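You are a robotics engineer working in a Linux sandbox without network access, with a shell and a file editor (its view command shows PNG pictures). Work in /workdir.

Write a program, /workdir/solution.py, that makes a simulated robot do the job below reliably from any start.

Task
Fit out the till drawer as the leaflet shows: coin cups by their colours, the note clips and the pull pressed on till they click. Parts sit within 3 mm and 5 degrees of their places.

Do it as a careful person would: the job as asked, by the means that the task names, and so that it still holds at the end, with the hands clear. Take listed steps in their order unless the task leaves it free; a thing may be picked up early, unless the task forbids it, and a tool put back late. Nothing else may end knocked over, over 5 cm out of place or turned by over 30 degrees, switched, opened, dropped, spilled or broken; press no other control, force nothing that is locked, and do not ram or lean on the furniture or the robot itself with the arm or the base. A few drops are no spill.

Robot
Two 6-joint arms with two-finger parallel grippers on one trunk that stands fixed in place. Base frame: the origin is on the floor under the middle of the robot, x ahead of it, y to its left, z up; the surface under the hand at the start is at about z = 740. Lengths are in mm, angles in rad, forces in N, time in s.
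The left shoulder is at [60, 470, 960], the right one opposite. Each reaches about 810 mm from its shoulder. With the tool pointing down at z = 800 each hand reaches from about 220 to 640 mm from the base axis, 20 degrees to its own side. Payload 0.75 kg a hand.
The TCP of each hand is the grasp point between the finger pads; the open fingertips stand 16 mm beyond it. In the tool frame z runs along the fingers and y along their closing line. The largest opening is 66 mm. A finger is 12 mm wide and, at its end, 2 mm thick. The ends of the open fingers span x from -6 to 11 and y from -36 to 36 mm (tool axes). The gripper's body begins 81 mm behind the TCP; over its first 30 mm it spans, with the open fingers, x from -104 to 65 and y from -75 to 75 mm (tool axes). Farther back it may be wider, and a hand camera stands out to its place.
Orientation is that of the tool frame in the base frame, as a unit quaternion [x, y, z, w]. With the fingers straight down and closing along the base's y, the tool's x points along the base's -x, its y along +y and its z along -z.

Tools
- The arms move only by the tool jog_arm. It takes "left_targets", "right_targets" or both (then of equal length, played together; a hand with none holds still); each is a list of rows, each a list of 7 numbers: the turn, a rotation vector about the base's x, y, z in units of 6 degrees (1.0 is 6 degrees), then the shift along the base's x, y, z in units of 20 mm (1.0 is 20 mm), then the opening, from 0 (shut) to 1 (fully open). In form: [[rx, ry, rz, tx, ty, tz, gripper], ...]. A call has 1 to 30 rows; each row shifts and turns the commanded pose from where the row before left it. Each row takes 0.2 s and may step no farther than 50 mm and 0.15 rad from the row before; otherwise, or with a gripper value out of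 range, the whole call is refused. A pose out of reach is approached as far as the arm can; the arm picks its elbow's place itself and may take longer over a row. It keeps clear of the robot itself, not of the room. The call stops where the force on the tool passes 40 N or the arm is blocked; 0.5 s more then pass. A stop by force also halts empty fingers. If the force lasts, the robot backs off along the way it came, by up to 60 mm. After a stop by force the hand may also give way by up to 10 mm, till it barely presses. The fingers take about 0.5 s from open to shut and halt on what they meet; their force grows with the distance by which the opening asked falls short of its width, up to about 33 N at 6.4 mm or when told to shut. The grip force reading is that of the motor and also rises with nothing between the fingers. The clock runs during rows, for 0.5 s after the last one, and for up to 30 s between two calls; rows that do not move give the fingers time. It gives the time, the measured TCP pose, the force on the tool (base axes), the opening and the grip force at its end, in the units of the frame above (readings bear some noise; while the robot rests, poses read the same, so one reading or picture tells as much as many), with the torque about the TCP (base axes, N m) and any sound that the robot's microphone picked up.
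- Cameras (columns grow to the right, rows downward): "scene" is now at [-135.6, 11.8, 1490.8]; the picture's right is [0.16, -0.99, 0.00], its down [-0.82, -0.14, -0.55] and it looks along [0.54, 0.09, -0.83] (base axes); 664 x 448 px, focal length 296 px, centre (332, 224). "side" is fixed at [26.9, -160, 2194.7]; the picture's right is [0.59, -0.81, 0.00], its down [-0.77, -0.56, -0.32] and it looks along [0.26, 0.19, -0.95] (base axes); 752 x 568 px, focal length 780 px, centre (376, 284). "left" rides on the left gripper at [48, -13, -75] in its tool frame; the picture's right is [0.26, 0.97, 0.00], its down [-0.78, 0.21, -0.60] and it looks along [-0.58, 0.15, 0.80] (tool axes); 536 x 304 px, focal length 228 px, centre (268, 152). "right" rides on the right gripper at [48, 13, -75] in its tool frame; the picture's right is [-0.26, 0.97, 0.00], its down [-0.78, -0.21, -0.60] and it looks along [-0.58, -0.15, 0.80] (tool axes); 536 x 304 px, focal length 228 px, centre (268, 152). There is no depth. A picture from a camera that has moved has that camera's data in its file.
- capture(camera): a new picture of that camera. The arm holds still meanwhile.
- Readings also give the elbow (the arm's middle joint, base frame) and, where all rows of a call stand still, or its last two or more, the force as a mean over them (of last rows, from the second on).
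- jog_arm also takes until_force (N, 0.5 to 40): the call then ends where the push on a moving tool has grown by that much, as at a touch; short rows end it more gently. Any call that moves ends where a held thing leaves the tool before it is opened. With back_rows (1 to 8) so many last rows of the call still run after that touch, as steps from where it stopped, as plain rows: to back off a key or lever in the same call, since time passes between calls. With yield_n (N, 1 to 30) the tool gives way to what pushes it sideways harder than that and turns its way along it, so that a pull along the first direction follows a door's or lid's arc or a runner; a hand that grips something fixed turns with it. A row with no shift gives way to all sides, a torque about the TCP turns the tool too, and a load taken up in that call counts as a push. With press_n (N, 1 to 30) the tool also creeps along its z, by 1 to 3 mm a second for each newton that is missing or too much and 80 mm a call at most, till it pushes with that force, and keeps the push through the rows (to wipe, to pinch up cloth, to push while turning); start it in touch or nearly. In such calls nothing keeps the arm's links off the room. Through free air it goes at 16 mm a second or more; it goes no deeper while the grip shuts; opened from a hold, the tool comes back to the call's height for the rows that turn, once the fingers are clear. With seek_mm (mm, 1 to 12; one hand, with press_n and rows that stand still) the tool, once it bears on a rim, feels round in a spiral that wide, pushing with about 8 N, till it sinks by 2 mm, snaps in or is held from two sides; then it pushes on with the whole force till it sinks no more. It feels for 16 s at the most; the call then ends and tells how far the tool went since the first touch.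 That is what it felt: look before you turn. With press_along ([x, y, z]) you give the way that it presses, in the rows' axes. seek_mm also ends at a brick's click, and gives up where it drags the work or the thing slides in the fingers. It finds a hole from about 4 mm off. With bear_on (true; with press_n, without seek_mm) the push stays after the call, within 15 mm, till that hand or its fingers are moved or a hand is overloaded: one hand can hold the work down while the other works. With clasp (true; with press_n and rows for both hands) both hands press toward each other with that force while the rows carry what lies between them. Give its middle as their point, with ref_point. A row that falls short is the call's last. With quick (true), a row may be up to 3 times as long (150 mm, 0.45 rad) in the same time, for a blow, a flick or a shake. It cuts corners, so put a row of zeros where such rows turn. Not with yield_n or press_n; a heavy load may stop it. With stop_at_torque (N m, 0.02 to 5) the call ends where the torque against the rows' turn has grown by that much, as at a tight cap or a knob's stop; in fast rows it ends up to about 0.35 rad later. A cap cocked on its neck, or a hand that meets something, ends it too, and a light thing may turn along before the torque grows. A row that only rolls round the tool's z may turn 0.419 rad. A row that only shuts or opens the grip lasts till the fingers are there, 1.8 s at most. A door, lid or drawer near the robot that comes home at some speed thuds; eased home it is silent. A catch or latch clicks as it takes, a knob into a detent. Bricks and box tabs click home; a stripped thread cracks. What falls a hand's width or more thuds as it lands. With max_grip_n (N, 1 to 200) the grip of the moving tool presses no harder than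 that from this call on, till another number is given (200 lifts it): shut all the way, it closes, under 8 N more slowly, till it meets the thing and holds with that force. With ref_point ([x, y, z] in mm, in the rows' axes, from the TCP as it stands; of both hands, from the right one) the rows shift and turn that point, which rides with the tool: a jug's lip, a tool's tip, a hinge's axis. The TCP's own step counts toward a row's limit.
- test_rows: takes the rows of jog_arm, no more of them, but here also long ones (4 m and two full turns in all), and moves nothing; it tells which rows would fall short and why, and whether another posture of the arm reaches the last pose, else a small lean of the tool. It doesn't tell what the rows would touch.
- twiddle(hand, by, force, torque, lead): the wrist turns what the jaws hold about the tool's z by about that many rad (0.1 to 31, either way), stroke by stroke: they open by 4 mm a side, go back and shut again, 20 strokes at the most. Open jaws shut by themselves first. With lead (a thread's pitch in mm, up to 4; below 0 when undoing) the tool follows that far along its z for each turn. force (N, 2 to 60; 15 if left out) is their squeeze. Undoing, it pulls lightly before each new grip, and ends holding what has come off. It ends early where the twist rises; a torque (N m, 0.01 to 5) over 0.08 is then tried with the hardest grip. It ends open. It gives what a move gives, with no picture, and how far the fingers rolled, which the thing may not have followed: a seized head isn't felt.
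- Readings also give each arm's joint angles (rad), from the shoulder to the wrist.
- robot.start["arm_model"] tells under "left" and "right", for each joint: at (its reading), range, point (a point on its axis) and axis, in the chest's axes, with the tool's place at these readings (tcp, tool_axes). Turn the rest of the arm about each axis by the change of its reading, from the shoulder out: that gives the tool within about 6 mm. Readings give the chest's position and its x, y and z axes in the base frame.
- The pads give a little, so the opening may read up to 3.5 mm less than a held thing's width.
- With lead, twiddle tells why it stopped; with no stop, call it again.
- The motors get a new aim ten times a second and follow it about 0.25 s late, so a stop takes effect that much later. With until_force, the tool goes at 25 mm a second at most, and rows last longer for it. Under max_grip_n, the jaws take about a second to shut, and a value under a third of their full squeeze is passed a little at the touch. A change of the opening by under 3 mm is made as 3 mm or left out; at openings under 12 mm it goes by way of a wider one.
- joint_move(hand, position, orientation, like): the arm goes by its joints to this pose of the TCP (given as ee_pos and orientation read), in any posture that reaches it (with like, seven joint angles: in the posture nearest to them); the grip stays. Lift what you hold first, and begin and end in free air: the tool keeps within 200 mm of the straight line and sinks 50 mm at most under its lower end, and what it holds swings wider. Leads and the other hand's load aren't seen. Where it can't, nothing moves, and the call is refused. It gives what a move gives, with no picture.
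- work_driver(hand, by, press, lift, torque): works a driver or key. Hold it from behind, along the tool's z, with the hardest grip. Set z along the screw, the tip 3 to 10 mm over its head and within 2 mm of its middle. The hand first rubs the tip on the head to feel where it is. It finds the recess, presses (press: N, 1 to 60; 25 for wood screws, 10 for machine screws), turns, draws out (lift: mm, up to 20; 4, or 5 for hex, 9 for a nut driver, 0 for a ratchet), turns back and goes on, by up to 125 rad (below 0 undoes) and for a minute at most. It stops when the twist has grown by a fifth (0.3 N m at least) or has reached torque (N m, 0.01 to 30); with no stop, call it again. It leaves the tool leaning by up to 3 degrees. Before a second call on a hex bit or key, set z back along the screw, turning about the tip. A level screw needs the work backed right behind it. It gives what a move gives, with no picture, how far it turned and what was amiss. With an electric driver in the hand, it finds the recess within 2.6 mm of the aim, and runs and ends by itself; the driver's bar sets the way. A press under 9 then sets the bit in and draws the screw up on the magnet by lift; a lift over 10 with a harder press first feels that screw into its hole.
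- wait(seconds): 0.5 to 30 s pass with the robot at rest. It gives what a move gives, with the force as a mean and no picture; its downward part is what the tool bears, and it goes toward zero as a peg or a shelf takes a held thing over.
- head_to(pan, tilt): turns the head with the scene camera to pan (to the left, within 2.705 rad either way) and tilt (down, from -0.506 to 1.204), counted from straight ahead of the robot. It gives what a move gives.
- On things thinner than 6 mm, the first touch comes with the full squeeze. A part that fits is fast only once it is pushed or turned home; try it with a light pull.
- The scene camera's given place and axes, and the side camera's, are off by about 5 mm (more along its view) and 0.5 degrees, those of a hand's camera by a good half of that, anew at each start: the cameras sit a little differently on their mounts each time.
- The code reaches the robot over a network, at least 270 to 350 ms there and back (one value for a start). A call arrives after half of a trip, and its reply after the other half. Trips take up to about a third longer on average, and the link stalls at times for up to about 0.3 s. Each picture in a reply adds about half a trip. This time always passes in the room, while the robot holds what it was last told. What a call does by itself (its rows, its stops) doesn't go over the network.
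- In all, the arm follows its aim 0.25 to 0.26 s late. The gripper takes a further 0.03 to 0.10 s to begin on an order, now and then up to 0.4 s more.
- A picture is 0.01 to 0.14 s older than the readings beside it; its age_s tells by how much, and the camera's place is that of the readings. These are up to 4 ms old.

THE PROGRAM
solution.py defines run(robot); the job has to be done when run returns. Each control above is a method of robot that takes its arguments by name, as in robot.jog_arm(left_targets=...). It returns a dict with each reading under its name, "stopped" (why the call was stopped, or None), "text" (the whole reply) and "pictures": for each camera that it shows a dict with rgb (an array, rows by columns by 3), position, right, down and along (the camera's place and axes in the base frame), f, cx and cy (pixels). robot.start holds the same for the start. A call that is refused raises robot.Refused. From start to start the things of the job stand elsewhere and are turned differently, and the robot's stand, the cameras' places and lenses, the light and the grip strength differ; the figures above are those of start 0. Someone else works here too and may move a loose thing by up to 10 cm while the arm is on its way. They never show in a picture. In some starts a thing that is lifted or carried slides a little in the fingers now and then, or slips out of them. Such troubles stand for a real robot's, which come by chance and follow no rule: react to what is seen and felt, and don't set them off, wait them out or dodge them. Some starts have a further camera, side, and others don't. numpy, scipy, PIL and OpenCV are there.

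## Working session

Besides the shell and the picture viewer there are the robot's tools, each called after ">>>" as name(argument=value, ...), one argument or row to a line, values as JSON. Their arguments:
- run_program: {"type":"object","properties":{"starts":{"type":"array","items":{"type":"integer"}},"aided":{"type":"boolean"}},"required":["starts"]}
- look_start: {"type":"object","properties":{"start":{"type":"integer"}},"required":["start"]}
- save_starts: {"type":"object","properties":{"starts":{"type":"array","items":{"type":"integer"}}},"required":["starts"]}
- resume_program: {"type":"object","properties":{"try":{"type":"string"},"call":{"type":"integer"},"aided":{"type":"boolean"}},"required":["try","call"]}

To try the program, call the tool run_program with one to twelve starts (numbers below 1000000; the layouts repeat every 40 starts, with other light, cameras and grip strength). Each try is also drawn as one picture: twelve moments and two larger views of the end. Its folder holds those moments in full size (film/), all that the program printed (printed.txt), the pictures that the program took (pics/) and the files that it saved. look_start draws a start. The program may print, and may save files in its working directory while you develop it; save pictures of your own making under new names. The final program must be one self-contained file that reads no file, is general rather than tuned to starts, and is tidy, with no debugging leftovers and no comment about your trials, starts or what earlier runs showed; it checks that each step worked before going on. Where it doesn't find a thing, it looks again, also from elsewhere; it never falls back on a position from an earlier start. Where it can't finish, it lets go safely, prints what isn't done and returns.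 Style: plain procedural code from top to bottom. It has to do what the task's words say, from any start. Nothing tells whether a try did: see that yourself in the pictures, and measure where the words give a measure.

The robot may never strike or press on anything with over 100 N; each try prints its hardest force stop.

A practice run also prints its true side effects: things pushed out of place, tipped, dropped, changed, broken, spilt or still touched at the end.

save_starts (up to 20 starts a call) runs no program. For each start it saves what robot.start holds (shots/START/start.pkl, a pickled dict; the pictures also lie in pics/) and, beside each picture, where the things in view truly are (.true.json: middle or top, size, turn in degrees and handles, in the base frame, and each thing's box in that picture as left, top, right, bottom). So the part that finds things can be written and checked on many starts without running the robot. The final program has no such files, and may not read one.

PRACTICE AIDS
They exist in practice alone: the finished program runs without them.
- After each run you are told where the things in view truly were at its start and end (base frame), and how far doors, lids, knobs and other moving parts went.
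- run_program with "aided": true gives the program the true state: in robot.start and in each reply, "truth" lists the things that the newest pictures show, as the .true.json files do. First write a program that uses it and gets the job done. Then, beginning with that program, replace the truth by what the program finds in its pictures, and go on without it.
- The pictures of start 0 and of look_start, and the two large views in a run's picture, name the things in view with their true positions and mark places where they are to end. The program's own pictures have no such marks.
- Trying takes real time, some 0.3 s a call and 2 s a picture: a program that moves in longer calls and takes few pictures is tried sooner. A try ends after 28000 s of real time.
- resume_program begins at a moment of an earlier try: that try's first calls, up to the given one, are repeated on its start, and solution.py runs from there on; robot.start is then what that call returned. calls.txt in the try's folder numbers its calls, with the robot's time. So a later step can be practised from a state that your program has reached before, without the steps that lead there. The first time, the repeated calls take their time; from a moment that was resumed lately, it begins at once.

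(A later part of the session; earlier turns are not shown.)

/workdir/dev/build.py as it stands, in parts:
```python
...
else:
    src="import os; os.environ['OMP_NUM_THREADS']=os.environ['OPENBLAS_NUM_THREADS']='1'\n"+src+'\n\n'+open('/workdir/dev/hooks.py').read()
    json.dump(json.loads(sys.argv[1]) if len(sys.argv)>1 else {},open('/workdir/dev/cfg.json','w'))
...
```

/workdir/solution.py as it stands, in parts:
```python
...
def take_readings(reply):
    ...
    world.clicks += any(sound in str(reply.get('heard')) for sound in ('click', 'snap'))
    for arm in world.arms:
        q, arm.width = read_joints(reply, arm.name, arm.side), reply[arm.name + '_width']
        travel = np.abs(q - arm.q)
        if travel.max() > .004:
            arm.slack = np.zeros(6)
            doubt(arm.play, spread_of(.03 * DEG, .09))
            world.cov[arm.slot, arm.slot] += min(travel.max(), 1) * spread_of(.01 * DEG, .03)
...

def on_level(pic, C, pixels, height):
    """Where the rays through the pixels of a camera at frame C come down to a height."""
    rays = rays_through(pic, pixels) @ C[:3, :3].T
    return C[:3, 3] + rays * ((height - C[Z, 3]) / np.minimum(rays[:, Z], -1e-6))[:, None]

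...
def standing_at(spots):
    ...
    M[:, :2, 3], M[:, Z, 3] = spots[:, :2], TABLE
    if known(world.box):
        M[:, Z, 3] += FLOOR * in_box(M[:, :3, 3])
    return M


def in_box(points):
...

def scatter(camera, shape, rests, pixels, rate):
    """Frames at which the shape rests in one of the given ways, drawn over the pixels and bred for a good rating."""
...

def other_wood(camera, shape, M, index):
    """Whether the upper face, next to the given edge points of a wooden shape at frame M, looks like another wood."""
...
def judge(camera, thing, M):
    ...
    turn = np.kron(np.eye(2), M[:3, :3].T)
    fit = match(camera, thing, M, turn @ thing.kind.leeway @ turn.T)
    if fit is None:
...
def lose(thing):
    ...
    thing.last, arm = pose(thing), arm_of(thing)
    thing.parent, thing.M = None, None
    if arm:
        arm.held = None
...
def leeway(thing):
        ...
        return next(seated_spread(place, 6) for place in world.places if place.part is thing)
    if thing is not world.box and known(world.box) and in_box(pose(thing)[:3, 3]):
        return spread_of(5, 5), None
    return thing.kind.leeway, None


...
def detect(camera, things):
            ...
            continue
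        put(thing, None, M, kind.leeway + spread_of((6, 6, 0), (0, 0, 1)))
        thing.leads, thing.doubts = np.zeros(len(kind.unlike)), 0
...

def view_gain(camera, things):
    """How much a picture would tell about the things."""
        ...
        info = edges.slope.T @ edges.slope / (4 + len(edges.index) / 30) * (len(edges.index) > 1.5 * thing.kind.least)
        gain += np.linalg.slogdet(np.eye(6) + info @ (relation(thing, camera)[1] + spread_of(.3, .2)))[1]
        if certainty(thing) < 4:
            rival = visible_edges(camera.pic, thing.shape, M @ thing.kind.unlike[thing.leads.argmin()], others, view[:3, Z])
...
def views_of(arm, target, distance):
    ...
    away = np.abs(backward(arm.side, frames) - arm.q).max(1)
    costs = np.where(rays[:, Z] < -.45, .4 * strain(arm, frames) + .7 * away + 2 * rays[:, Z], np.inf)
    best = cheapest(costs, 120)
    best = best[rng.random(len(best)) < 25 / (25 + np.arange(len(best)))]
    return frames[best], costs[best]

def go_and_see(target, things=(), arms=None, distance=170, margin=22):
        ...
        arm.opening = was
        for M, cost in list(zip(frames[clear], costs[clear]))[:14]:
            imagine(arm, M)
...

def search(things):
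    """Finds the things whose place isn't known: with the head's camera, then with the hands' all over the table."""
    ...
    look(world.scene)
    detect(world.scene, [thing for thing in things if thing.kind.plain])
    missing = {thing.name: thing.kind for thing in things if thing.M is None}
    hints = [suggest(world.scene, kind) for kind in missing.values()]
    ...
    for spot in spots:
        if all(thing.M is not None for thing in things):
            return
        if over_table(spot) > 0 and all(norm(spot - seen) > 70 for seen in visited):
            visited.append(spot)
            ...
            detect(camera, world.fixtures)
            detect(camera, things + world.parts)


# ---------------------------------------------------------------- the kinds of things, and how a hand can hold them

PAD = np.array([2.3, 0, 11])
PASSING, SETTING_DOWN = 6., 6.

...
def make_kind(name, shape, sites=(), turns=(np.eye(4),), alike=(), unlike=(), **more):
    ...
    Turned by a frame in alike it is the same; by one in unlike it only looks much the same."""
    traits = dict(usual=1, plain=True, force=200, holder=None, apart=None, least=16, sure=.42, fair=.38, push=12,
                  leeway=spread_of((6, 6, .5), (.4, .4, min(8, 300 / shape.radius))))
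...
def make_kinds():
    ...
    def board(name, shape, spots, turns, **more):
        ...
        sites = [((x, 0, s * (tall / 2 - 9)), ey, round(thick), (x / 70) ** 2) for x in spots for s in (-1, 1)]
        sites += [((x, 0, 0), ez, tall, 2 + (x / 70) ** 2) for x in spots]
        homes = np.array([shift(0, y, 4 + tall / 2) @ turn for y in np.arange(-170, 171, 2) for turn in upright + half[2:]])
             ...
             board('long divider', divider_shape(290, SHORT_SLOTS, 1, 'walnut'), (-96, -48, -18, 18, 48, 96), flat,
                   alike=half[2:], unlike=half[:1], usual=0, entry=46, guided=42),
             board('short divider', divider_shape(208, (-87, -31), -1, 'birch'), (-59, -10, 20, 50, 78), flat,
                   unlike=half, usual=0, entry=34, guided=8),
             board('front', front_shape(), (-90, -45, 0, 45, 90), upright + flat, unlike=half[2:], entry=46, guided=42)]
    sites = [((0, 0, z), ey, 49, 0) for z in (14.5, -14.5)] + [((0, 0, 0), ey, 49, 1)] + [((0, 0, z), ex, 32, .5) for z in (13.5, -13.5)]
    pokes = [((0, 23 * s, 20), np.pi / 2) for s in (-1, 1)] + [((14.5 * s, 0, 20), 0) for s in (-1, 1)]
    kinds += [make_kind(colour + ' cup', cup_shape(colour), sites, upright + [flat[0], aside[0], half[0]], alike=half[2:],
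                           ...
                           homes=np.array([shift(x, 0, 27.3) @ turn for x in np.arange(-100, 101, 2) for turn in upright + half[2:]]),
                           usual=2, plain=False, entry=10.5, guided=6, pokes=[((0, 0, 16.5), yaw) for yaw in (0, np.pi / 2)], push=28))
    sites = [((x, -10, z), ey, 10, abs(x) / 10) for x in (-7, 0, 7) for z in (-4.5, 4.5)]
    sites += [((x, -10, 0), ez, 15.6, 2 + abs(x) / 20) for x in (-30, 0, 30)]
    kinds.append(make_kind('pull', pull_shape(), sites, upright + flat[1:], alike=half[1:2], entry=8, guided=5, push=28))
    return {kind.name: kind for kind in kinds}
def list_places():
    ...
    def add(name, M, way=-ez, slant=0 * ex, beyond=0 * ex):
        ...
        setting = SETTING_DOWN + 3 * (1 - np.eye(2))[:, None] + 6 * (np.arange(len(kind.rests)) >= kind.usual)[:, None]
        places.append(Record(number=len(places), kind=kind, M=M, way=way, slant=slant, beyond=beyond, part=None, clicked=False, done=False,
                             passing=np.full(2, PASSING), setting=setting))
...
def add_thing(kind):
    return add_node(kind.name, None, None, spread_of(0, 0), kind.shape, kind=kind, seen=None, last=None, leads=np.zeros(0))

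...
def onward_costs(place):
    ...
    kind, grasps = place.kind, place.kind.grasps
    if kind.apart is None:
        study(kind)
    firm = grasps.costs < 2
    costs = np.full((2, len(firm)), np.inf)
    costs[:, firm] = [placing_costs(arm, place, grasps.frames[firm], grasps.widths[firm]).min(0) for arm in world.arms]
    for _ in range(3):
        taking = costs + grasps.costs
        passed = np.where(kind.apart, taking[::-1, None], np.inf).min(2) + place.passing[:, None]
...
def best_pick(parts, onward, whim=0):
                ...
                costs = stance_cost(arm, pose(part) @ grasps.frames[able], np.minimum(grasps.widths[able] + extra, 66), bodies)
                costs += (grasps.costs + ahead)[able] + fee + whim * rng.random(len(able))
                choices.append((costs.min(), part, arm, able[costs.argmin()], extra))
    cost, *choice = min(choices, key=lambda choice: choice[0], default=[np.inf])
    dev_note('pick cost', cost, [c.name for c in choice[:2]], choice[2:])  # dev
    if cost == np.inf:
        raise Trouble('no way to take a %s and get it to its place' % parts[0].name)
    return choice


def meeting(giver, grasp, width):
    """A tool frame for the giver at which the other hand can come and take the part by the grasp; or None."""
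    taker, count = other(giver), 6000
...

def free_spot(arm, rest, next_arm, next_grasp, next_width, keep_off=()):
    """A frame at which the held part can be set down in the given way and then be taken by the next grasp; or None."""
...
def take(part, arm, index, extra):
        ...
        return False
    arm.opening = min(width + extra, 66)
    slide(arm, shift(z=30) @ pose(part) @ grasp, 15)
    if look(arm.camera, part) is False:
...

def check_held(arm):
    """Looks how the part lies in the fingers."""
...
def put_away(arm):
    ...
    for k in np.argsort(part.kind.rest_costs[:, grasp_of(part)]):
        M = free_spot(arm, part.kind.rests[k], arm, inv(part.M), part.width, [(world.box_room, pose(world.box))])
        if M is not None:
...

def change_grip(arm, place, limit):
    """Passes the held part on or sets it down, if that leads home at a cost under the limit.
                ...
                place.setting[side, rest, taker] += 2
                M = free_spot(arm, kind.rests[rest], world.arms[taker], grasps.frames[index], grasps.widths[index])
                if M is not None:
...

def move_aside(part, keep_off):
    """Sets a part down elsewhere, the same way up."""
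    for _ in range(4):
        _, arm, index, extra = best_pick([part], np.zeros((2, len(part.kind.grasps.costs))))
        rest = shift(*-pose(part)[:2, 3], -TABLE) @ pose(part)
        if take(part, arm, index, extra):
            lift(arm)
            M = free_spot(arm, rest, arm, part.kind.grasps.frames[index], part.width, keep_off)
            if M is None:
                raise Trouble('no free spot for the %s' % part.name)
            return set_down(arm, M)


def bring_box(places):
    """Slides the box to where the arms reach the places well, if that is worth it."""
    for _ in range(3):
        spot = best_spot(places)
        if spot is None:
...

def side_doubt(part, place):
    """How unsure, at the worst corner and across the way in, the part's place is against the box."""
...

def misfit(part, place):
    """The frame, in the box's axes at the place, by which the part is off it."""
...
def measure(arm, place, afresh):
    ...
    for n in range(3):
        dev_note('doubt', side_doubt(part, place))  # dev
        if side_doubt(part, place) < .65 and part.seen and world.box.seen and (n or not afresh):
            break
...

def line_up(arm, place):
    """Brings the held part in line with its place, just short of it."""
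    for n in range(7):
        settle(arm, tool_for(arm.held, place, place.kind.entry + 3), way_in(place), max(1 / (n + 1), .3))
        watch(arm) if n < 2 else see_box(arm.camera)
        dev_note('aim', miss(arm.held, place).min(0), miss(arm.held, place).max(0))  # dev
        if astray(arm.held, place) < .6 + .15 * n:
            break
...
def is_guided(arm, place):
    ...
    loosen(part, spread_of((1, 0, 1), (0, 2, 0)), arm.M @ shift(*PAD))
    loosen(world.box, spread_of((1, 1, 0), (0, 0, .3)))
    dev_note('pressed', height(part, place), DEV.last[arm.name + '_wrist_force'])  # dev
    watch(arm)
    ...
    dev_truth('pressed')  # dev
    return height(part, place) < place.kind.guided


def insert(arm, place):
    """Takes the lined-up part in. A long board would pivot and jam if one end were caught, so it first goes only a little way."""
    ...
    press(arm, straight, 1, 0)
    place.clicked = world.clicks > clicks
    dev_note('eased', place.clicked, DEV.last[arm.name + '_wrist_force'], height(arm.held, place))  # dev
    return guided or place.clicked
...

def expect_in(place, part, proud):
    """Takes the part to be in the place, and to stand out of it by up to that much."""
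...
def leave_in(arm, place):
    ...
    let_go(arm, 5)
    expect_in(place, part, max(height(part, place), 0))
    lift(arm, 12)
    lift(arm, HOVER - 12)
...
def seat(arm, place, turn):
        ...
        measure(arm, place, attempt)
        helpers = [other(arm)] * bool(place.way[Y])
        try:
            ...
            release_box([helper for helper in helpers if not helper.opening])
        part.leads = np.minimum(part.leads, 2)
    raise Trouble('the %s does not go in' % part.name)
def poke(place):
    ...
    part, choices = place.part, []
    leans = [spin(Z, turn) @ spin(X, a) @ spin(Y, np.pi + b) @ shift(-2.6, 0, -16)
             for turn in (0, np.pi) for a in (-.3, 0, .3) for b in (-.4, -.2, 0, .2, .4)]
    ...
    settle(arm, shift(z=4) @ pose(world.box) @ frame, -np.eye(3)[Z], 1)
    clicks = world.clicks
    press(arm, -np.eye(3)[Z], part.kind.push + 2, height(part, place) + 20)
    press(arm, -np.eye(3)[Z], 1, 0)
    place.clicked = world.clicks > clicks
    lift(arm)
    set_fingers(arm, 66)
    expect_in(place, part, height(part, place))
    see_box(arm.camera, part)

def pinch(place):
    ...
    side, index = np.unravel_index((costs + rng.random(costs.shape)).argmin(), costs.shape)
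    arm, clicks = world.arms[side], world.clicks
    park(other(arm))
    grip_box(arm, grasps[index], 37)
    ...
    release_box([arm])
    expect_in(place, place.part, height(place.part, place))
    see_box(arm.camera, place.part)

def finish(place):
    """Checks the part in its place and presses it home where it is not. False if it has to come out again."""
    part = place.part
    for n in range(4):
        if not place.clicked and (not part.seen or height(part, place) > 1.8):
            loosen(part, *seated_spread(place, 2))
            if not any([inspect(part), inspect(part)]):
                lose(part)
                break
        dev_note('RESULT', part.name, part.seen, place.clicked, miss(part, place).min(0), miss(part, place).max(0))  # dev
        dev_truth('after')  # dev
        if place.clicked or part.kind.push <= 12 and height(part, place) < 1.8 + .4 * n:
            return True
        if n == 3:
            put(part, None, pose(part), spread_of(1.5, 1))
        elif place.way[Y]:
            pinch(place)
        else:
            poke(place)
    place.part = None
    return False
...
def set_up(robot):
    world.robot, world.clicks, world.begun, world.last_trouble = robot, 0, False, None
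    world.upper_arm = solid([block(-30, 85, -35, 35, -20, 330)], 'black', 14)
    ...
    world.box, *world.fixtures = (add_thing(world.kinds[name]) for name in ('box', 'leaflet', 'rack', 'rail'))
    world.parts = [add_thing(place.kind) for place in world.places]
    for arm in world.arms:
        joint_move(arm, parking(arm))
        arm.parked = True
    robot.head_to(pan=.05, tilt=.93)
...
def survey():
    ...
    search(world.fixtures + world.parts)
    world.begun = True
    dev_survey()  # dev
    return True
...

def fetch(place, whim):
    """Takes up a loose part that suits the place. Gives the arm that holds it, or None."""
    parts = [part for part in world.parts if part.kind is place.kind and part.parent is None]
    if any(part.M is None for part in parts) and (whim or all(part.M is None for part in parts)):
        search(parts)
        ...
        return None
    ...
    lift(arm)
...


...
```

View /workdir/v/m.png

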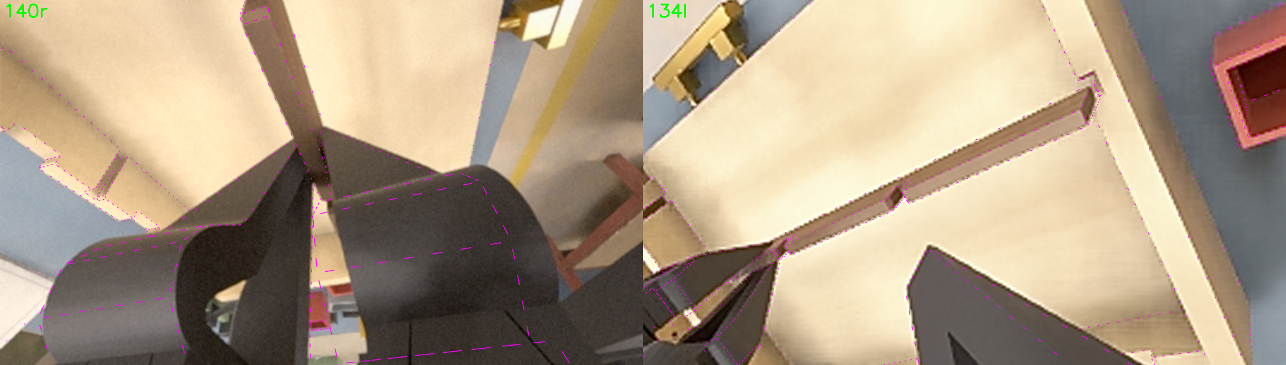

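```bash
cd /workdir/dev && cat > /tmp/p2.py <<'E'
import sys; sys.path.insert(0,'/workdir/dev')
from sub import *
# ---- finding in odd poses
swap(7,"def scatter","def other_wood",'''def relief():
    """The heights of what is known to lie on the table, in cells of a millimetre."""
    heights = np.full(2 * RELIEF_MIDDLE[::-1], TABLE, 'f4')
    pieces = [corners for shape, M in bodies_on_table() for corners in apply(M, shape.corners)]
    for corners in sorted(pieces, key=lambda corners: corners[:, Z].max()):
        if corners[:, Z].max() < TABLE + 90:
            cv2.fillConvexPoly(heights, cv2.convexHull((corners[:, :2] + RELIEF_MIDDLE).round().astype('i4')), corners[:, Z].max())
    return cv2.erode(heights, np.ones((3, 3)))


def let_down(shape, rests, spots, ground):
    """Frames from rows of (x, y, yaw, two tilts). The shape lies on the ground, tilted only where that brings it lower."""
    level = spin(Z, spots[:, 2])
    level[:, :2, 3], level[:, Z, 3] = spots[:, :2], TABLE
    if ground is None:
        return level @ rests
    frames = np.vstack([level @ rests, level @ spin(X, spots[:, 3]) @ spin(Y, spots[:, 4]) @ rests])
    points = apply(frames, shape.points[::len(shape.points) // 120])
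    frames[:, Z, 3] += (sample(ground, points[..., :2] + RELIEF_MIDDLE) - points[..., Z]).max(1)
    level, tilted = np.split(frames, 2)
    return np.where(apply(tilted - level, shape.middle[None])[..., Z:] < -.5, tilted, level)


def scatter(camera, shape, rests, pixels, rate, ground):
    """Frames at which the shape rests in one of the given ways, drawn over the pixels and bred for a good rating."""
    count, levels = (3000, [0]) if ground is None else (9000, [0, 0, 10, 30, 50])
    ways, yaws = rng.integers(len(rests), size=count), rng.uniform(-np.pi, np.pi, count)
    anchors = apply(spin(Z, yaws) @ rests[ways], rng.choice(shape.points, (count, 1)))[:, 0]
    under = on_level(camera.pic, pose(camera), rng.choice(pixels, count), TABLE + rng.choice(levels, count) + anchors[:, Z])
    spots = np.c_[(under - anchors)[:, :2], yaws, rng.normal(size=(count, 2)) * .3]
    scores = rate(let_down(shape, rests[ways], spots, ground))
    for keep, size in [(100, .25), (70, .15), (50, .08), (40, .04), (40, .02)]:
        best = np.argsort(-scores)[:keep * count // 3000]
        tries = spots[best, None] + rng.normal(size=(len(best), 16, 5)) * size * np.array([shape.radius, shape.radius, 1.3, 1.3, 1])
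        tries[:, 0], ways = spots[best], ways[best]
        rated = rate(let_down(shape, rests[np.repeat(ways, 16)], tries.reshape(-1, 5), ground)).reshape(-1, 16)
        spots, scores = tries[np.arange(len(best)), rated.argmax(1)], rated.max(1)
    return let_down(shape, rests[ways], spots, ground)


def clues(camera, colour):
    """Two layers over the picture: how well the colour suits and how strong an edge is, where no known thing accounts for them.
    Also the pixels that are worth trying."""
    pic, suits = camera.pic, colour_map(camera, colour)
    hidden, lines = np.zeros(suits.shape, bool), np.zeros(suits.shape, 'u1')
    for shape, M in bodies_in_view(camera):
        mask = covered(pic, [(shape, M)])
        if shape is world.box.shape and world.begun:
            for pixel in project(pic, apply(M, shape.points)).clip(-9000, 9000).astype(int).tolist():
                cv2.circle(lines, pixel, 3, 1, -1)
        elif all(shape is not fixture.shape for fixture in world.fixtures):
            lines |= mask
        if mask.any() and all(shape is not fixture.shape for fixture in world.fixtures) and (suits[mask].mean() > .3 or not world.begun):
            hidden |= mask
    slopes = np.hypot(*(norm(cv2.Sobel(pic.tone, -1, a, 1 - a), axis=2) for a in (0, 1)))
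    layers = np.dstack([np.where(hidden, .3, suits), np.where(lines, .2, np.minimum(slopes / 1.2, 1))]).astype('f4')
    layers[[0, -1]] = layers[:, [0, -1]] = .2
    pixels = np.argwhere((suits > .6) & (~hidden | (layers[..., 1] > .4)))[:, ::-1]
    return layers, pixels[over_table(on_level(pic, pose(camera), pixels, TABLE + 15)) > -world.overhang]


def suggest(camera, kind):
    """Frames at which a thing of this kind, resting or in its holder, covers a patch of its colour; the best first."""
    pic, C, shape = camera.pic, pose(camera), kind.shape
    layers, pixels = clues(camera, shape.colour)
    if len(pixels) < 12:
        return []
    pick = rng.permutation(len(shape.points))[:70]
    points = shape.points[pick]
    probes = np.vstack([shape.inner[pick], points + (2 + 2.5 * (C[Z, 3] - TABLE) / pic.f) * shape.outward[pick], points])

    def rate(frames):
        inner, outer, edge = np.split(sample(layers, project(pic, apply(inv(C) @ frames, probes))), 3, 1)
        return inner[..., 0].mean(1) - .7 * outer[..., 0].mean(1) + .6 * edge[..., 1].mean(1)

    def distinct(frames):
        found = []
        for M in frames[np.argsort(-rate(frames))]:
            if len(found) < 10 and over_table(apply(M, shape.middle)) > 10 - world.overhang:
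                if all(norm(apply(M, points) - apply(better, points), axis=1).mean() > .2 * shape.radius for better in found):
                    found.append(M)
        return found

    rests, ground = np.array(kind.rests[:None if world.begun else kind.usual]), relief() if may_be_perched(kind) else None
    found = distinct(scatter(camera, shape, rests, pixels, rate, ground)) if len(rests) else []
    for holder in world.fixtures:
        if holder.name == kind.holder and known(holder):
            found += distinct(pose(holder) @ kind.homes)
    if world.begun and known(world.box):
        found += [goal_of(place) for place in world.places if place.kind is kind and place.part is None]
    return found


def may_be_perched(kind):
    """Once the work has begun, a part may have fallen onto other things."""
    return world.begun and any(place.kind is kind for place in world.places)


def free_play(kind, M):
    """The spread of a loose thing that seems to lie at frame M."""
    level = any((np.abs(M[Z] - rest[Z] - [0, 0, 0, TABLE]) < [.05, .05, .05, 2.5]).all() for rest in kind.rests)
    return kind.leeway if level or not may_be_perched(kind) else spread_of(5, 5)


''')
sub(7,"turn @ thing.kind.leeway @ turn.T","turn @ free_play(thing.kind, M) @ turn.T")
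sub(7,"\n\n\ndef on_level","\nRELIEF_MIDDLE = np.array([950, 950])\n\n\ndef on_level")
sub(16,"world.robot, world.clicks, world.begun, world.last_trouble = robot, 0, False, None","vars(world).update(robot=robot, clicks=0, begun=False, overhang=0, unsought=False, last_trouble=None)")
sub(16,"    world.begun = True\n","    world.begun, world.overhang = True, 60\n")
sub(10,"""    if thing is not world.box and known(world.box) and in_box(pose(thing)[:3, 3]):
        return spread_of(5, 5), None
    return thing.kind.leeway, None
""","""    return free_play(thing.kind, pose(thing)), None
""")
sub(10,"put(thing, None, M, kind.leeway + spread_of","put(thing, None, M, free_play(kind, M) + spread_of")
sub(9,"    thing.parent, thing.M = None, None\n","    thing.parent, thing.M, world.unsought = None, None, True\n")
sub(10,"detect(world.scene, [thing for thing in things if thing.kind.plain])\n    missing","detect(world.scene, [thing for thing in things if thing.kind.plain and not may_be_perched(thing.kind)])\n    missing")
sub(10,"""        if all(thing.M is not None for thing in things):
            return
        if over_table(spot) > 0 and""","""        if all(thing.M is not None for thing in things):
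            break
        if over_table(spot) > -world.overhang and""")
sub(10,"            detect(camera, things + world.parts)\n","            detect(camera, things + world.parts)\n    world.unsought = False\n")
# ---- views
sub(10,"""        gain += np.linalg.slogdet(np.eye(6) + info @ (relation(thing, camera)[1] + spread_of(.3, .2)))[1]
""","""        before = relation(thing, camera)[1] + spread_of(.3, .2)
        after = inv(inv(before) + info)
        gain += np.linalg.slogdet(before @ inv(after))[1] / 2 + 6 * np.log(corner_doubt(thing, before) / corner_doubt(thing, after))
""")
sub(10,"def view_gain",'''def corner_doubt(thing, spread, weights=np.eye(3)):
    """How unsure the thing's worst corner is in its worst direction."""
    slopes = [weights @ adjoint(shift(*-corner))[:3] for corner in (thing.shape.low, thing.shape.high)]
    return max(np.linalg.eigvalsh(J @ spread @ J.T)[-1] for J in slopes) ** .5


def view_gain''')
sub(10,"""    costs = np.where(rays[:, Z] < -.45, .4 * strain(arm, frames) + .7 * away + 2 * rays[:, Z], np.inf)
    best = cheapest(costs, 120)
    best = best[rng.random(len(best)) < 25 / (25 + np.arange(len(best)))]
""","""    costs = np.where(rays[:, Z] < -.45, .4 * strain(arm, frames) + .7 * away + rays[:, Z], np.inf)
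    best = cheapest(costs + rng.uniform(0, 8, count), 80)
""")
sub(10,"costs[clear]))[:14]","costs[clear]))[:20]")
swap(15,"def side_doubt","def misfit",'''def aim_doubt(part, place):
    """How unsure the part's place is against the box; along the way in, that counts less."""
    return corner_doubt(part, relation(part, world.box)[1], (np.eye(3) - .45 * np.outer(place.way, place.way)) @ place.M[:3, :3])


''')
sub(15,"dev_note('doubt', side_doubt","dev_note('doubt', aim_doubt")
sub(15,"if side_doubt(part","if aim_doubt(part")
# ---- kinds
sub(11,"fair=.38, push=12,","fair=.38, push=12, snaps=False,")
sub(11,"sites += [((x, 0, 0), ez, tall, 2 + (x / 70) ** 2) for x in spots]","sites += [((x, s * (5 - thick / 4), 0), ez, tall, 2 + (x / 70) ** 2) for x in spots for s in (-1, 1)]")
sub(11,"usual=0, entry=46, guided=42)","usual=0, entry=46, guided=40, push=0)")
sub(11,"unlike=half[2:], entry=46, guided=42)","unlike=half[2:], entry=46, guided=40)")
sub(11,"""    sites = [((0, 0, z), ey, 49, 0) for z in (14.5, -14.5)] + [((0, 0, 0), ey, 49, 1)] + [((0, 0, z), ex, 32, .5) for z in (13.5, -13.5)]
""","""    sites = [(np.multiply(point, s), *more) for s in (-1, 1) for point, *more in
             [((0, 0, 14.5), ey, 49, 0), ((0, 0, 13.5), ex, 32, .5), ((12, 0, 0), ey, 49, 2), ((0, 19, 0), ex, 32, 2)]]
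""")
sub(11,"for yaw in (0, np.pi / 2)], push=28))","for yaw in (0, np.pi / 2)], push=28, snaps=True))")
sub(11,"entry=8, guided=5, push=28))","entry=8, guided=5, push=0, snaps=True))")
sub(11,"part=None, clicked=False, done=False,","part=None, clicks=0, done=False,")
sub(11,"seen=None, last=None,","seen=None, last=None, misses=0,")
sub(11,"PAD = np.array([2.3, 0, 11])\n","PAD, TIP = np.array([2.3, 0, 11]), np.array([2.6, 0, 16])\n")
sub(15,"shift(-2.6, 0, -16)","shift(*-TIP)")
sub(12,"""    if kind.apart is None:
        study(kind)
""","")
sub(11,"holder=None, apart=None,","holder=None,")
sub(16,"    world.parts = [add_thing(place.kind) for place in world.places]\n","    world.parts = [add_thing(place.kind) for place in world.places]\n    for name in {part.name for part in world.parts}:\n        study(world.kinds[name])\n")
# ---- seating
swap(15,"def insert","def expect_in",'''def clicked(place):
    return place.kind.snaps and world.clicks > place.clicks


def weave_in(arm, place):
    """Goes a little way in, slowly and weaving from side to side, so that each end of the part finds its way."""
    part, entry, steps = arm.held, place.kind.entry, np.arange(56)
    frames = between(tool_for(part, place, entry + 2), tool_for(part, place, entry - 6), len(steps))
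    sideways = pose(world.box)[:3, :3].T[place.way == 0]
    frames[:, :3, 3] += 1.2 * np.minimum(1, steps[::-1, None] / 6) * np.sin(np.outer(steps, [1.05, .65])) @ sideways
    jog(arm, backward(arm.side, frames), 0)
    slide(arm, tool_for(part, place, entry - 9), 2.5, learning=0)


def insert(arm, place):
    """Takes the lined-up part in. One that is caught at its entry would turn in the fingers, and so is not pressed."""
    kind, straight, place.clicks = place.kind, pose(world.box)[:3, :3] @ place.way, world.clicks
    weave_in(arm, place)
    if kind.guided > kind.entry - 9 and not is_guided(arm, place):
        return False
    if not kind.push:
        return True
    press(arm, way_in(place), min(kind.push, 12), kind.entry)
    guided = is_guided(arm, place)
    if not guided:
        press(arm, straight, min(kind.push, 12), 60, seek_mm=3)
        guided = is_guided(arm, place)
    if guided and kind.snaps and not clicked(place):
        press(arm, straight, kind.push, 10)
    press(arm, straight, 1, 0)
    return guided


''')
sub(15,"    return height(part, place) < place.kind.guided\n","    return height(part, place) < place.kind.guided or clicked(place)\n")
sub(15,"    loosen(world.box, spread_of((1, 1, 0), (0, 0, .3)))\n","    loosen(world.box, spread_of((1, 1 + 3 * place.way[Y], 0), (0, 0, .3)), pose(world.box))\n")
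swap(15,"        helpers = [other","        part.leads = np.minimum","""        line_up(arm, place)
        if insert(arm, place):
            return leave_in(arm, place)
        slide(arm, shift(*-way_in(place) * (entry + 12 + (miss(part, place) @ place.way).max())) @ arm.M, 8)
""")
sub(15,"astray(arm.held, place) < .6 + .15 * n","astray(arm.held, place) < .7 + .2 * n")
sub(15,"""    clicks = world.clicks
    press(arm, -np.eye(3)[Z], part.kind.push + 2, height(part, place) + 20)
    press(arm, -np.eye(3)[Z], 1, 0)
    place.clicked = world.clicks > clicks
""","""    press(arm, -np.eye(3)[Z], max(part.kind.push, 6) + 2, height(part, place) + 20)
    press(arm, -np.eye(3)[Z], 1, 0)
""")
sub(15,"    arm, clicks = world.arms[side], world.clicks\n","    arm = world.arms[side]\n")
sub(15,"    place.clicked = world.clicks > clicks\n    release","    release")
swap(15,"def finish",None,'''def finish(place):
    """Checks the part in its place and presses it home where it is not. False if it has to come out again."""
    part = place.part
    for n in range(4):
        if not clicked(place) and (not part.seen or height(part, place) > 1.8 + 2 * part.kind.snaps):
            loosen(part, *seated_spread(place, 2))
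            if not any([inspect(part), inspect(part)]):
                lose(part)
                break
        dev_note('RESULT', part.name, part.seen, clicked(place), miss(part, place).min(0), miss(part, place).max(0))  # dev
        dev_truth('after')  # dev
        if clicked(place) or not part.kind.snaps and height(part, place) < 1.8 + .4 * n:
            return True
        if n == 3 or np.ptp(miss(part, place) @ place.way) > 20:
            put(part, None, pose(part), spread_of(1.5, 1))
            break
        pinch(place) if place.way[Y] else poke(place)
    place.part = None
    return False
''')
sub(15,"    expect_in(place, part, max(height(part, place), 0))\n","    expect_in(place, part, max(height(part, place), 0) if part.kind.push else 3)\n")
sub(15,"""    expect_in(place, part, height(part, place))
""","""    expect_in(place, part, max(height(part, place), 0))
""")
sub(15,"expect_in(place, place.part, height(place.part, place))","expect_in(place, place.part, 0)")
# ---- free spots, nudging
swap(12,"def free_spot",None,'''def free_spot(part, rest, holds, keep_off=()):
    """A frame at which the part can rest in the given way, with room for each hold (arm, grasp, width); or None."""
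    frames = standing_at(rng.uniform([190, -650, -np.pi], [720, 650, np.pi], (5000, 3))) @ rest
    costs = sum(strain(arm, frames @ grasp) for arm, grasp, _ in holds) + norm(frames[:, :3, 3] - pose(part)[:3, 3], axis=1) / 150
    costs[over_table(frames[:, :3, 3]) < part.shape.radius + 15] = np.inf
    best, bodies = cheapest(costs, 1200), bodies_on_table(part) + list(keep_off)
    room = room_around(apply(shift(z=13) @ frames[best], part.shape.skin[::3]), bodies, 25, -np.inf).min(1, initial=25)
    room[room_around(apply(shift(z=4) @ frames[best], part.shape.skin[::3]), bodies, 4, -np.inf).min(1, initial=4) < 3.5] = 0
    costs[best] += np.where(room > 8, (25 - room) / 3, np.inf)
    best = best[cheapest(costs[best], 50)]
    costs = costs[best] + sum(stance_cost(arm, frames[best] @ grasp, width + 13, bodies) for arm, grasp, width in holds)
    return frames[best[costs.argmin()]] if costs.min(initial=np.inf) < np.inf else None
''')
sub(13,"M = free_spot(arm, part.kind.rests[k], arm, inv(part.M), part.width, [(world.box_room, pose(world.box))])","M = free_spot(part, part.kind.rests[k], [(arm, inv(part.M), part.width)], [(world.box_room, pose(world.box))])")
sub(13,"M = free_spot(arm, kind.rests[rest], world.arms[taker], grasps.frames[index], grasps.widths[index])","M = free_spot(part, kind.rests[rest], [(arm, inv(part.M), part.width), (world.arms[taker], grasps.frames[index], grasps.widths[index])])")
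swap(14,"def move_aside","def bring_box",'''def move_aside(part, keep_off):
    """Sets a part down elsewhere. It stays where it is if there is no better spot."""
    onward = np.tile(part.kind.rest_costs[:part.kind.usual or None].min(0).clip(max=10), (2, 1))
    for _ in range(5):
        _, arm, index, extra = best_pick([part], onward)
        hold = arm, part.kind.grasps.frames[index], part.kind.grasps.widths[index]
        spots = (free_spot(part, rest, [hold], keep_off) for rest, cost in zip(part.kind.rests, part.kind.rest_costs[:, index]) if cost < np.inf)
        M = next((M for M in spots if M is not None), None)
        if M is None:
            onward[int(arm is world.arms[1])] = np.inf
        elif take(part, arm, index, extra):
            lift(arm)
            return set_down(arm, M)
    raise Trouble('the %s cannot be moved aside' % part.name)


''')
sub(14,"Sets a part down elsewhere. It stays where it is if there is no better spot.","Sets a part down elsewhere.")
sub(14,"    for _ in range(3):\n        spot","    empty_hands()\n    for _ in range(3):\n        find_lost()\n        spot")
sub(13,"def change_grip",'''def empty_hands():
    for arm in world.arms:
        if arm.held:
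            put_away(arm)


def nudge(part):
    """Pushes a part that cannot be taken toward more room and nearer to an arm."""
    count, choices = 8000, []
    skin, others = apply(pose(part), part.shape.skin), bodies_on_table(part)
    middle, turns, touches = skin.mean(0), rng.uniform(-np.pi, np.pi, (3, count)), rng.choice(skin, count)
    ways = spin(Z, turns[0])[:, :3, X]
    starts = spin(Z, turns[1]) @ spin(Y, np.pi - rng.uniform(0, 1.1, count)) @ spin(Z, turns[2]) @ shift(*-TIP)
    starts[:, :3, 3] += touches - 12 * ways - [0, 0, 5]
    ends = starts.copy()
    ends[:, :3, 3] += 50 * ways
    room = room_around(rng.choice(skin, 60) + 38 * ways[:, None] + [0, 0, 3], others, 12, -np.inf).min(1)
    losses = norm(middle + 38 * ways - [400, np.copysign(330, middle[Y]), TABLE], axis=1) / 5 + np.where(room > 0, -room / 2, np.inf)
    losses += np.abs(np.cross(touches - middle, ways)[:, Z]) / 6 + touches[:, Z] / 4
    for arm in world.arms:
        best = cheapest(strain(arm, starts) + strain(arm, ends) + losses, 400)
        costs = stance_cost(arm, starts[best], 0, bodies_on_table()) + stance_cost(arm, ends[best], 0, others) + losses[best]
        choices += [(costs[k], arm, best[k]) for k in cheapest(costs, 1)]
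    if not choices:
        raise Trouble('the %s can be neither taken nor pushed' % part.name)
    _, arm, k = min(choices, key=lambda choice: choice[0])
    dev_note('MARK', 'NUDGE')  # dev
    park(other(arm))
    arm.opening = 0
    travel(arm, shift(z=HOVER) @ starts[k])
    slide(arm, shift(z=10) @ starts[k])
    lose(part)
    slide(arm, starts[k], 5, learning=0)
    slide(arm, ends[k], 5, learning=0)
    lift(arm)


def change_grip''')
sub(10,"def search(things):",'''def find_lost():
    """Looks for what has gone missing since the last search."""
    if not known(world.box):
        search([world.box])
    if not known(world.box):
        raise Trouble('the box was not found')
    if world.unsought:
        search(world.parts)


def search(things):''')
sub(12,"""                costs += (grasps.costs + ahead)[able] + fee + whim * rng.random(len(able))
""","""                rise = apply(pose(part) @ grasps.frames[able], PAD[None])[:, 0, Z] - pose(part)[Z, 3]
                costs += (grasps.costs + ahead)[able] + fee + whim * rng.random(len(able)) - rise / 3 * (part.shape.radius > 100)
""")
swap(12,"    cost, *choice = min(","def meeting",'''    cost, *choice = min(choices, key=lambda choice: choice[0], default=[np.inf])
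    dev_note('pick cost', cost, [c.name for c in choice[:2]], choice[2:])  # dev
    if cost == np.inf:
        parts[0].misses += 2 * bool(choices)
        raise Trouble('no way to take a %s and get it to its place' % parts[0].name)
    return choice


''')
swap(13,"    arm.opening = min(width + extra, 66)\n    slide(arm, shift(z=30)","def check_held",'''    arm.opening, across = min(width + extra, 66), (pose(part) @ grasp)[:3, Y]
    up = unit([0, 0, 1] - across[Z] * across)
    slide(arm, shift(*30 * up) @ pose(part) @ grasp, 15)
    if look(arm.camera, part) is False:
        lift(arm, 40)
        return False
    part.misses += 1
    slide(arm, shift(*14 * up) @ pose(part) @ grasp, 10)
    if norm(gap(arm.M, shift(*14 * up) @ pose(part) @ grasp)[:3]) > 2:
        settle(arm, shift(*14 * up) @ pose(part) @ grasp, -up, 1)
    slide(arm, pose(part) @ grasp, 5)
    try:
        if norm(gap(arm.M, pose(part) @ grasp)[:3]) > 4:
            raise Trouble('the fingers met something on the way to the %s' % part.name)
        close_on(arm, part, index)
    except Trouble:
        lift(arm)
        loosen(part, *leeway(part))
        raise
    part.misses = 0
    return True


''')
swap(16,"def fetch","    if place.part is None:",'''def fetch(place, whim):
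    """Takes up a loose part that suits the place, once the box is in reach and clear of strays. Gives the arm that holds it, or None."""
    strays = [part for part in loose_parts() if in_box(apply(pose(part), part.shape.skin)).any()]
    parts = strays or [part for part in loose_parts() if part.kind is place.kind]
    if not parts:
        world.unsought = True
        raise Trouble('no %s is to be found' % place.kind.name)
    for part in parts:
        if part.misses > 1:
            part.misses = 0
            return nudge(part)
        if part.kind is not place.kind:
            return move_aside(part, [(world.box_room, pose(world.box))])
    if not strays and reach_costs(pose(world.box)[None], place, 0)[0] > 5 and not place.box_tried:
        place.box_tried = bring_box(world.places[place.number:])
        return None
    part, arm, index, extra = best_pick(parts, onward_costs(place), whim)
    if not take(part, arm, index, extra):
        return None
    if np.abs(miss(part, place)).max() < 10:
        slide(arm, shift(*-12 * way_in(place)) @ arm.M, 6)
    lift(arm)
    return arm


def advance(place, whim):
    """Does the next thing that brings a part nearer to the place. True once the part is home."""
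    find_lost()
''')
sub(16,"""        arm = next((arm for arm in world.arms if arm.held), None)
        if arm is None and reach_costs(pose(world.box)[None], place, 0)[0] > 5:
            bring_box(world.places[place.number:])
        arm = arm or fetch(place, whim)
""","""        arm = next((arm for arm in world.arms if arm.held), None) or fetch(place, whim)
""")
sub(16,"""    for arm in world.arms:
        if arm.held:
            put_away(arm)
    for arm in world.arms:
        park(arm)
    return True""","""    if known(world.box):
        empty_hands()
    for arm in world.arms:
        park(arm)
    return True""")
sub(11,"clicks=0, done=False,","clicks=0, done=False, box_tried=False,")
E
python3 /tmp/p2.py && cat > names.py <<'E'
"""undefined / unused global names in solution.py"""
import ast,builtins,symtable,re
src=open('/workdir/solution.py').read(); top=symtable.symtable(src,'s','exec')
defined={s.get_name() for s in top.get_symbols() if s.is_assigned() or s.is_imported() or s.is_namespace()}
used=set()
def walk(t):
    for s in t.get_symbols():
        if s.is_referenced() and (s.is_global() or t is top):
            used.add(s.get_name())
            if s.get_name() not in defined and not hasattr(builtins,s.get_name()): print('UNDEFINED',s.get_name(),'in',t.get_name())
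    for c in t.get_children(): walk(c)
walk(top); print('unused:',sorted(n for n in defined-used if n!='run' and not n.startswith('dev_')))
E
python3 build.py '{"limit":500}' && python3 names.py
```

```text
2330 lines
unused: ['glob', 'sys']
```

```bash
cd /workdir; ls; wc -l src/*.py; cat dev/hooks.py; cat dev/build.py; ls -d runs/* 2>/dev/null | tail -12; ls
```

```text
dev
ortho.py
pics
runs
shots
solution.py
src
start0
survey.py
v
    20 src/01_head.py
    87 src/02_geom.py
   104 src/03_solid.py
    89 src/04_shapes.py
   124 src/05_state.py
   162 src/06_edges.py
   207 src/07_find.py
    95 src/08_reach.py
   163 src/09_move.py
   252 src/10_look.py
    97 src/11_kinds.py
    99 src/12_plan.py
   193 src/13_handle.py
   154 src/14_box.py
   218 src/15_seat.py
   138 src/16_job.py
  2202 total
# ---- dev hooks (not in the final program)
import os, pickle, time, sys, glob, json, traceback
np.set_printoptions(precision=2, suppress=True, linewidth=170)
class DevStop(BaseException): pass
DEV = Record(begun=0., calls=0, t=0., out=None, pics=[], jogs=[], last=None, truth=None, n=0, t0=time.time())
def dev_note(*a):
    if DEV.out is None: DEV.out = open('trace.txt', 'w')
    print('%d %.0f' % (DEV.calls, DEV.t), *[round(float(x), 2) if isinstance(x, (float, np.floating)) else x for x in a], file=DEV.out, flush=True)
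def dev_robot(robot):
    def wrap(name):
        def call(**kw):
            r = getattr(robot, name)(**kw); DEV.calls += 1; DEV.t = r.get('time_s', DEV.t); DEV.last = r
            odd = {k: v for k, v in r.items() if v is not None and k not in robot.start and k not in ("truth", "taken", "pictures") and v != "" and 'joints allow' not in k and 'mean' not in k}
            if 'click' in r['text'] or 'sound' in r['text']: dev_note('SOUND', [l for l in r['text'].split('\n') if 'click' in l or 'sound' in l])
            if odd or r.get('stopped'): dev_note('  reply', name, r.get('stopped'), odd)
            if DEV.t - DEV.begun > CFG.get('limit', 500): dev_note('LIMIT'); raise DevStop()
            return r
        return call
    return Record(start=robot.start, Refused=robot.Refused, **{n: wrap(n) for n in ('jog_arm', 'capture', 'joint_move', 'head_to', 'wait')})
def dev_reply(arm, rows, reply): pass
def dev_jog(arm, touching):
    r = DEV.last
    with open('jogs.pkl', 'ab') as f: pickle.dump(dict(call=DEV.calls, side=arm.side, aim=arm.aim, want=arm.want, q=arm.q, way=arm.way, sag=arm.sag, touching=touching, synced=arm.synced, held=arm.held and arm.held.name, F=np.r_[r[arm.name + '_wrist_force'], r[arm.name + '_wrist_torque']]), f)
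def dev_snap(camera, reply):
    DEV.n += 1; DEV.shot = reply['pictures'][camera.name]; DEV.truth = reply.get('truth'); os.makedirs('v', exist_ok=True)
    cv2.imwrite('v/%d.png' % DEV.calls, np.asarray(DEV.shot['rgb'])[..., 2::-1]); DEV.piccall = DEV.calls
def dev_done(camera):
    with open('views.pkl', 'ab') as f:
        pickle.dump(dict(call=DEV.piccall, cam=camera.name, C=pose(camera), f=DEV.shot['f'], cx=DEV.shot['cx'], cy=DEV.shot['cy'], truth=DEV.truth,
                         bodies=[(n.name + ('%d' % (n.M[1, 3] > 0 or n is n.parent.fingers[1]) if 'finger' in n.name else ''), pose(n)) for n in world.nodes if n.shape is not None and known(n)]), f)
def dev_fit(camera, thing, f, tag=''):
    if f is not None: dev_note('    fit', camera.name[0], thing.name, tag, 'n%d s%.2f w%.2f u%.0f' % (f.count, f.score, f.weakest, f.surprise), 'd%.1f' % norm(f.twist[:3]), '' if quality(f) > thing.kind.fair else 'BAD')
def dev_truth(tag):
    if not DEV.truth: return
    for t in DEV.truth:
        c = [n for n in [world.box] + world.parts if known(n) and n.name.split()[-1] == t['name'].split()[-1]]
        if not c: continue
        d = [apply(pose(n), np.array([0, 0, 27.]) if n is world.box else np.zeros(3)) - t['centre'] for n in c]; k = np.argmin(norm(d, axis=1))
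        if c[k] is world.box or c[k].parent is not None or in_box(pose(c[k])[:3, 3]): dev_note('    truth', tag, t['name'], d[k].round(1), t['yaw'], t['tilt'])
CFG = json.load(open('/workdir/dev/cfg.json'))
def dev_step(k):
    steps = CFG.get('steps')
    if steps is not None and k not in steps and k >= 0: return False
    dev_note('STEP', k, world.places[k].kind.name, 'cpu %.0f' % time.process_time(), 'real %.0f' % (time.time() - DEV.t0))
    robot, world.robot = world.robot, None; DEV.begun = DEV.t
    for n in world.nodes:
        if hasattr(n, 'pic'): n.pic = Record(f=n.pic.f, size=n.pic.size, centre=n.pic.centre)
    with open('ck_%d.pkl' % DEV.calls, 'wb') as f: pickle.dump((DEV.calls, DEV.t, world), f)
    open('ck_%d_%.1f.t' % (DEV.calls, DEV.t), 'w'); world.robot = robot
    return True
def dev_resume(robot):
    if robot.start['time_s'] < 1: return False
    src = CFG['resume']
    DEV.calls, DEV.t, w = pickle.load(open('/workdir/runs/%s/ck_%d.pkl' % tuple(src), 'rb'))
    vars(world).update(vars(w)); world.robot = robot; DEV.begun = DEV.t
    exec(CFG.get('exec', ''))
    if CFG.get('rekind'):
        for name, kind in make_kinds().items(): vars(world.kinds[name]).update(vars(kind))
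        for n in [world.box] + world.parts: n.shape = n.kind.shape
    return True
def dev_survey():
    for arm in world.arms: park(arm)
    snap(world.scene); dev_done(world.scene); out = []
    for t in DEV.truth or []:
        c = [n for n in [world.box] + world.parts if known(n) and n.name.split()[-1] == t['name'].split()[-1] and ('divider' not in n.name or n.name == t['name'])]
        if not c: out.append(t['name'] + ' MISSING'); continue
        d = [apply(pose(n), n.shape.middle) - t['centre'] for n in c]; k = np.argmin(norm(d, axis=1))
        out.append('%s%s %.0f' % (t['name'].split()[-1][0], '' if certainty(c[k]) > 3 else '?', norm(d[k])))
    print('SURVEY t=%.0f' % DEV.t, ' '.join(out), 'unknown:', [n.name for n in world.fixtures + world.parts if not known(n)])
def dev_state():
    return ' '.join('%d%s' % (p.number, '' if p.done else '!') for p in world.places if p.number in CFG.get('steps', range(19)))
def run(robot):
    global print
    robot = dev_robot(robot); say = print; times = []
    print = lambda *a, **k: say(*a, **k) if 'file' in k or 'SURVEY' in str(a[0]) else None
    try:
        if not dev_resume(robot):
            set_up(robot)
            if not any(try_to(survey) for _ in range(3)): return
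            dev_step(-2)
            any(try_to(bring_box, world.places) for _ in range(3))
        for k, place in enumerate(world.places):
            if not place.done and dev_step(k):
                try: place.done = any(try_to(advance, place, attempt // 5) for attempt in range(30))
                except DevStop:
                    DEV.begun = DEV.t; try_to(recover)
                except Exception:
                    dev_note('CRASH', traceback.format_exc()); say('CRASH', traceback.format_exc()[-300:]); try_to(recover)
                times.append('%d%s:%.0f' % (k, '' if place.done else '!!', DEV.t))
                if not place.done and (CFG.get('halt') or sum('!' in t for t in times) >= CFG.get('fails', 3)): break
        dev_step(-1)
        any(try_to(rest_arms) for _ in range(3))
        snap(world.scene); dev_done(world.scene)
    except DevStop: pass
    finally: say(' '.join(times))
import glob,sys,re,json
src='\n\n'.join(open(f).read() for f in sorted(glob.glob('/workdir/src/[0-9]*.py')))
if 'final' in sys.argv:
    src='\n'.join(l for l in src.split('\n') if not l.endswith('# dev'))
else:
    src="import os; os.environ['OMP_NUM_THREADS']=os.environ['OPENBLAS_NUM_THREADS']='1'\n"+src+'\n\n'+open('/workdir/dev/hooks.py').read()
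    json.dump(json.loads(sys.argv[1]) if len(sys.argv)>1 else {},open('/workdir/dev/cfg.json','w'))
open('/workdir/solution.py','w').write(src); compile(src,'s','exec'); print(src.count('\n'),'lines')
runs/022_start40
runs/022_start42
runs/022_start50
runs/022_start55
runs/023_start80
runs/023_start82
runs/023_start83
runs/023_start84
runs/023_start85
runs/023_start90
runs/023_start95
runs/023_start96
dev
ortho.py
pics
runs
shots
solution.py
src
start0
survey.py
v
```

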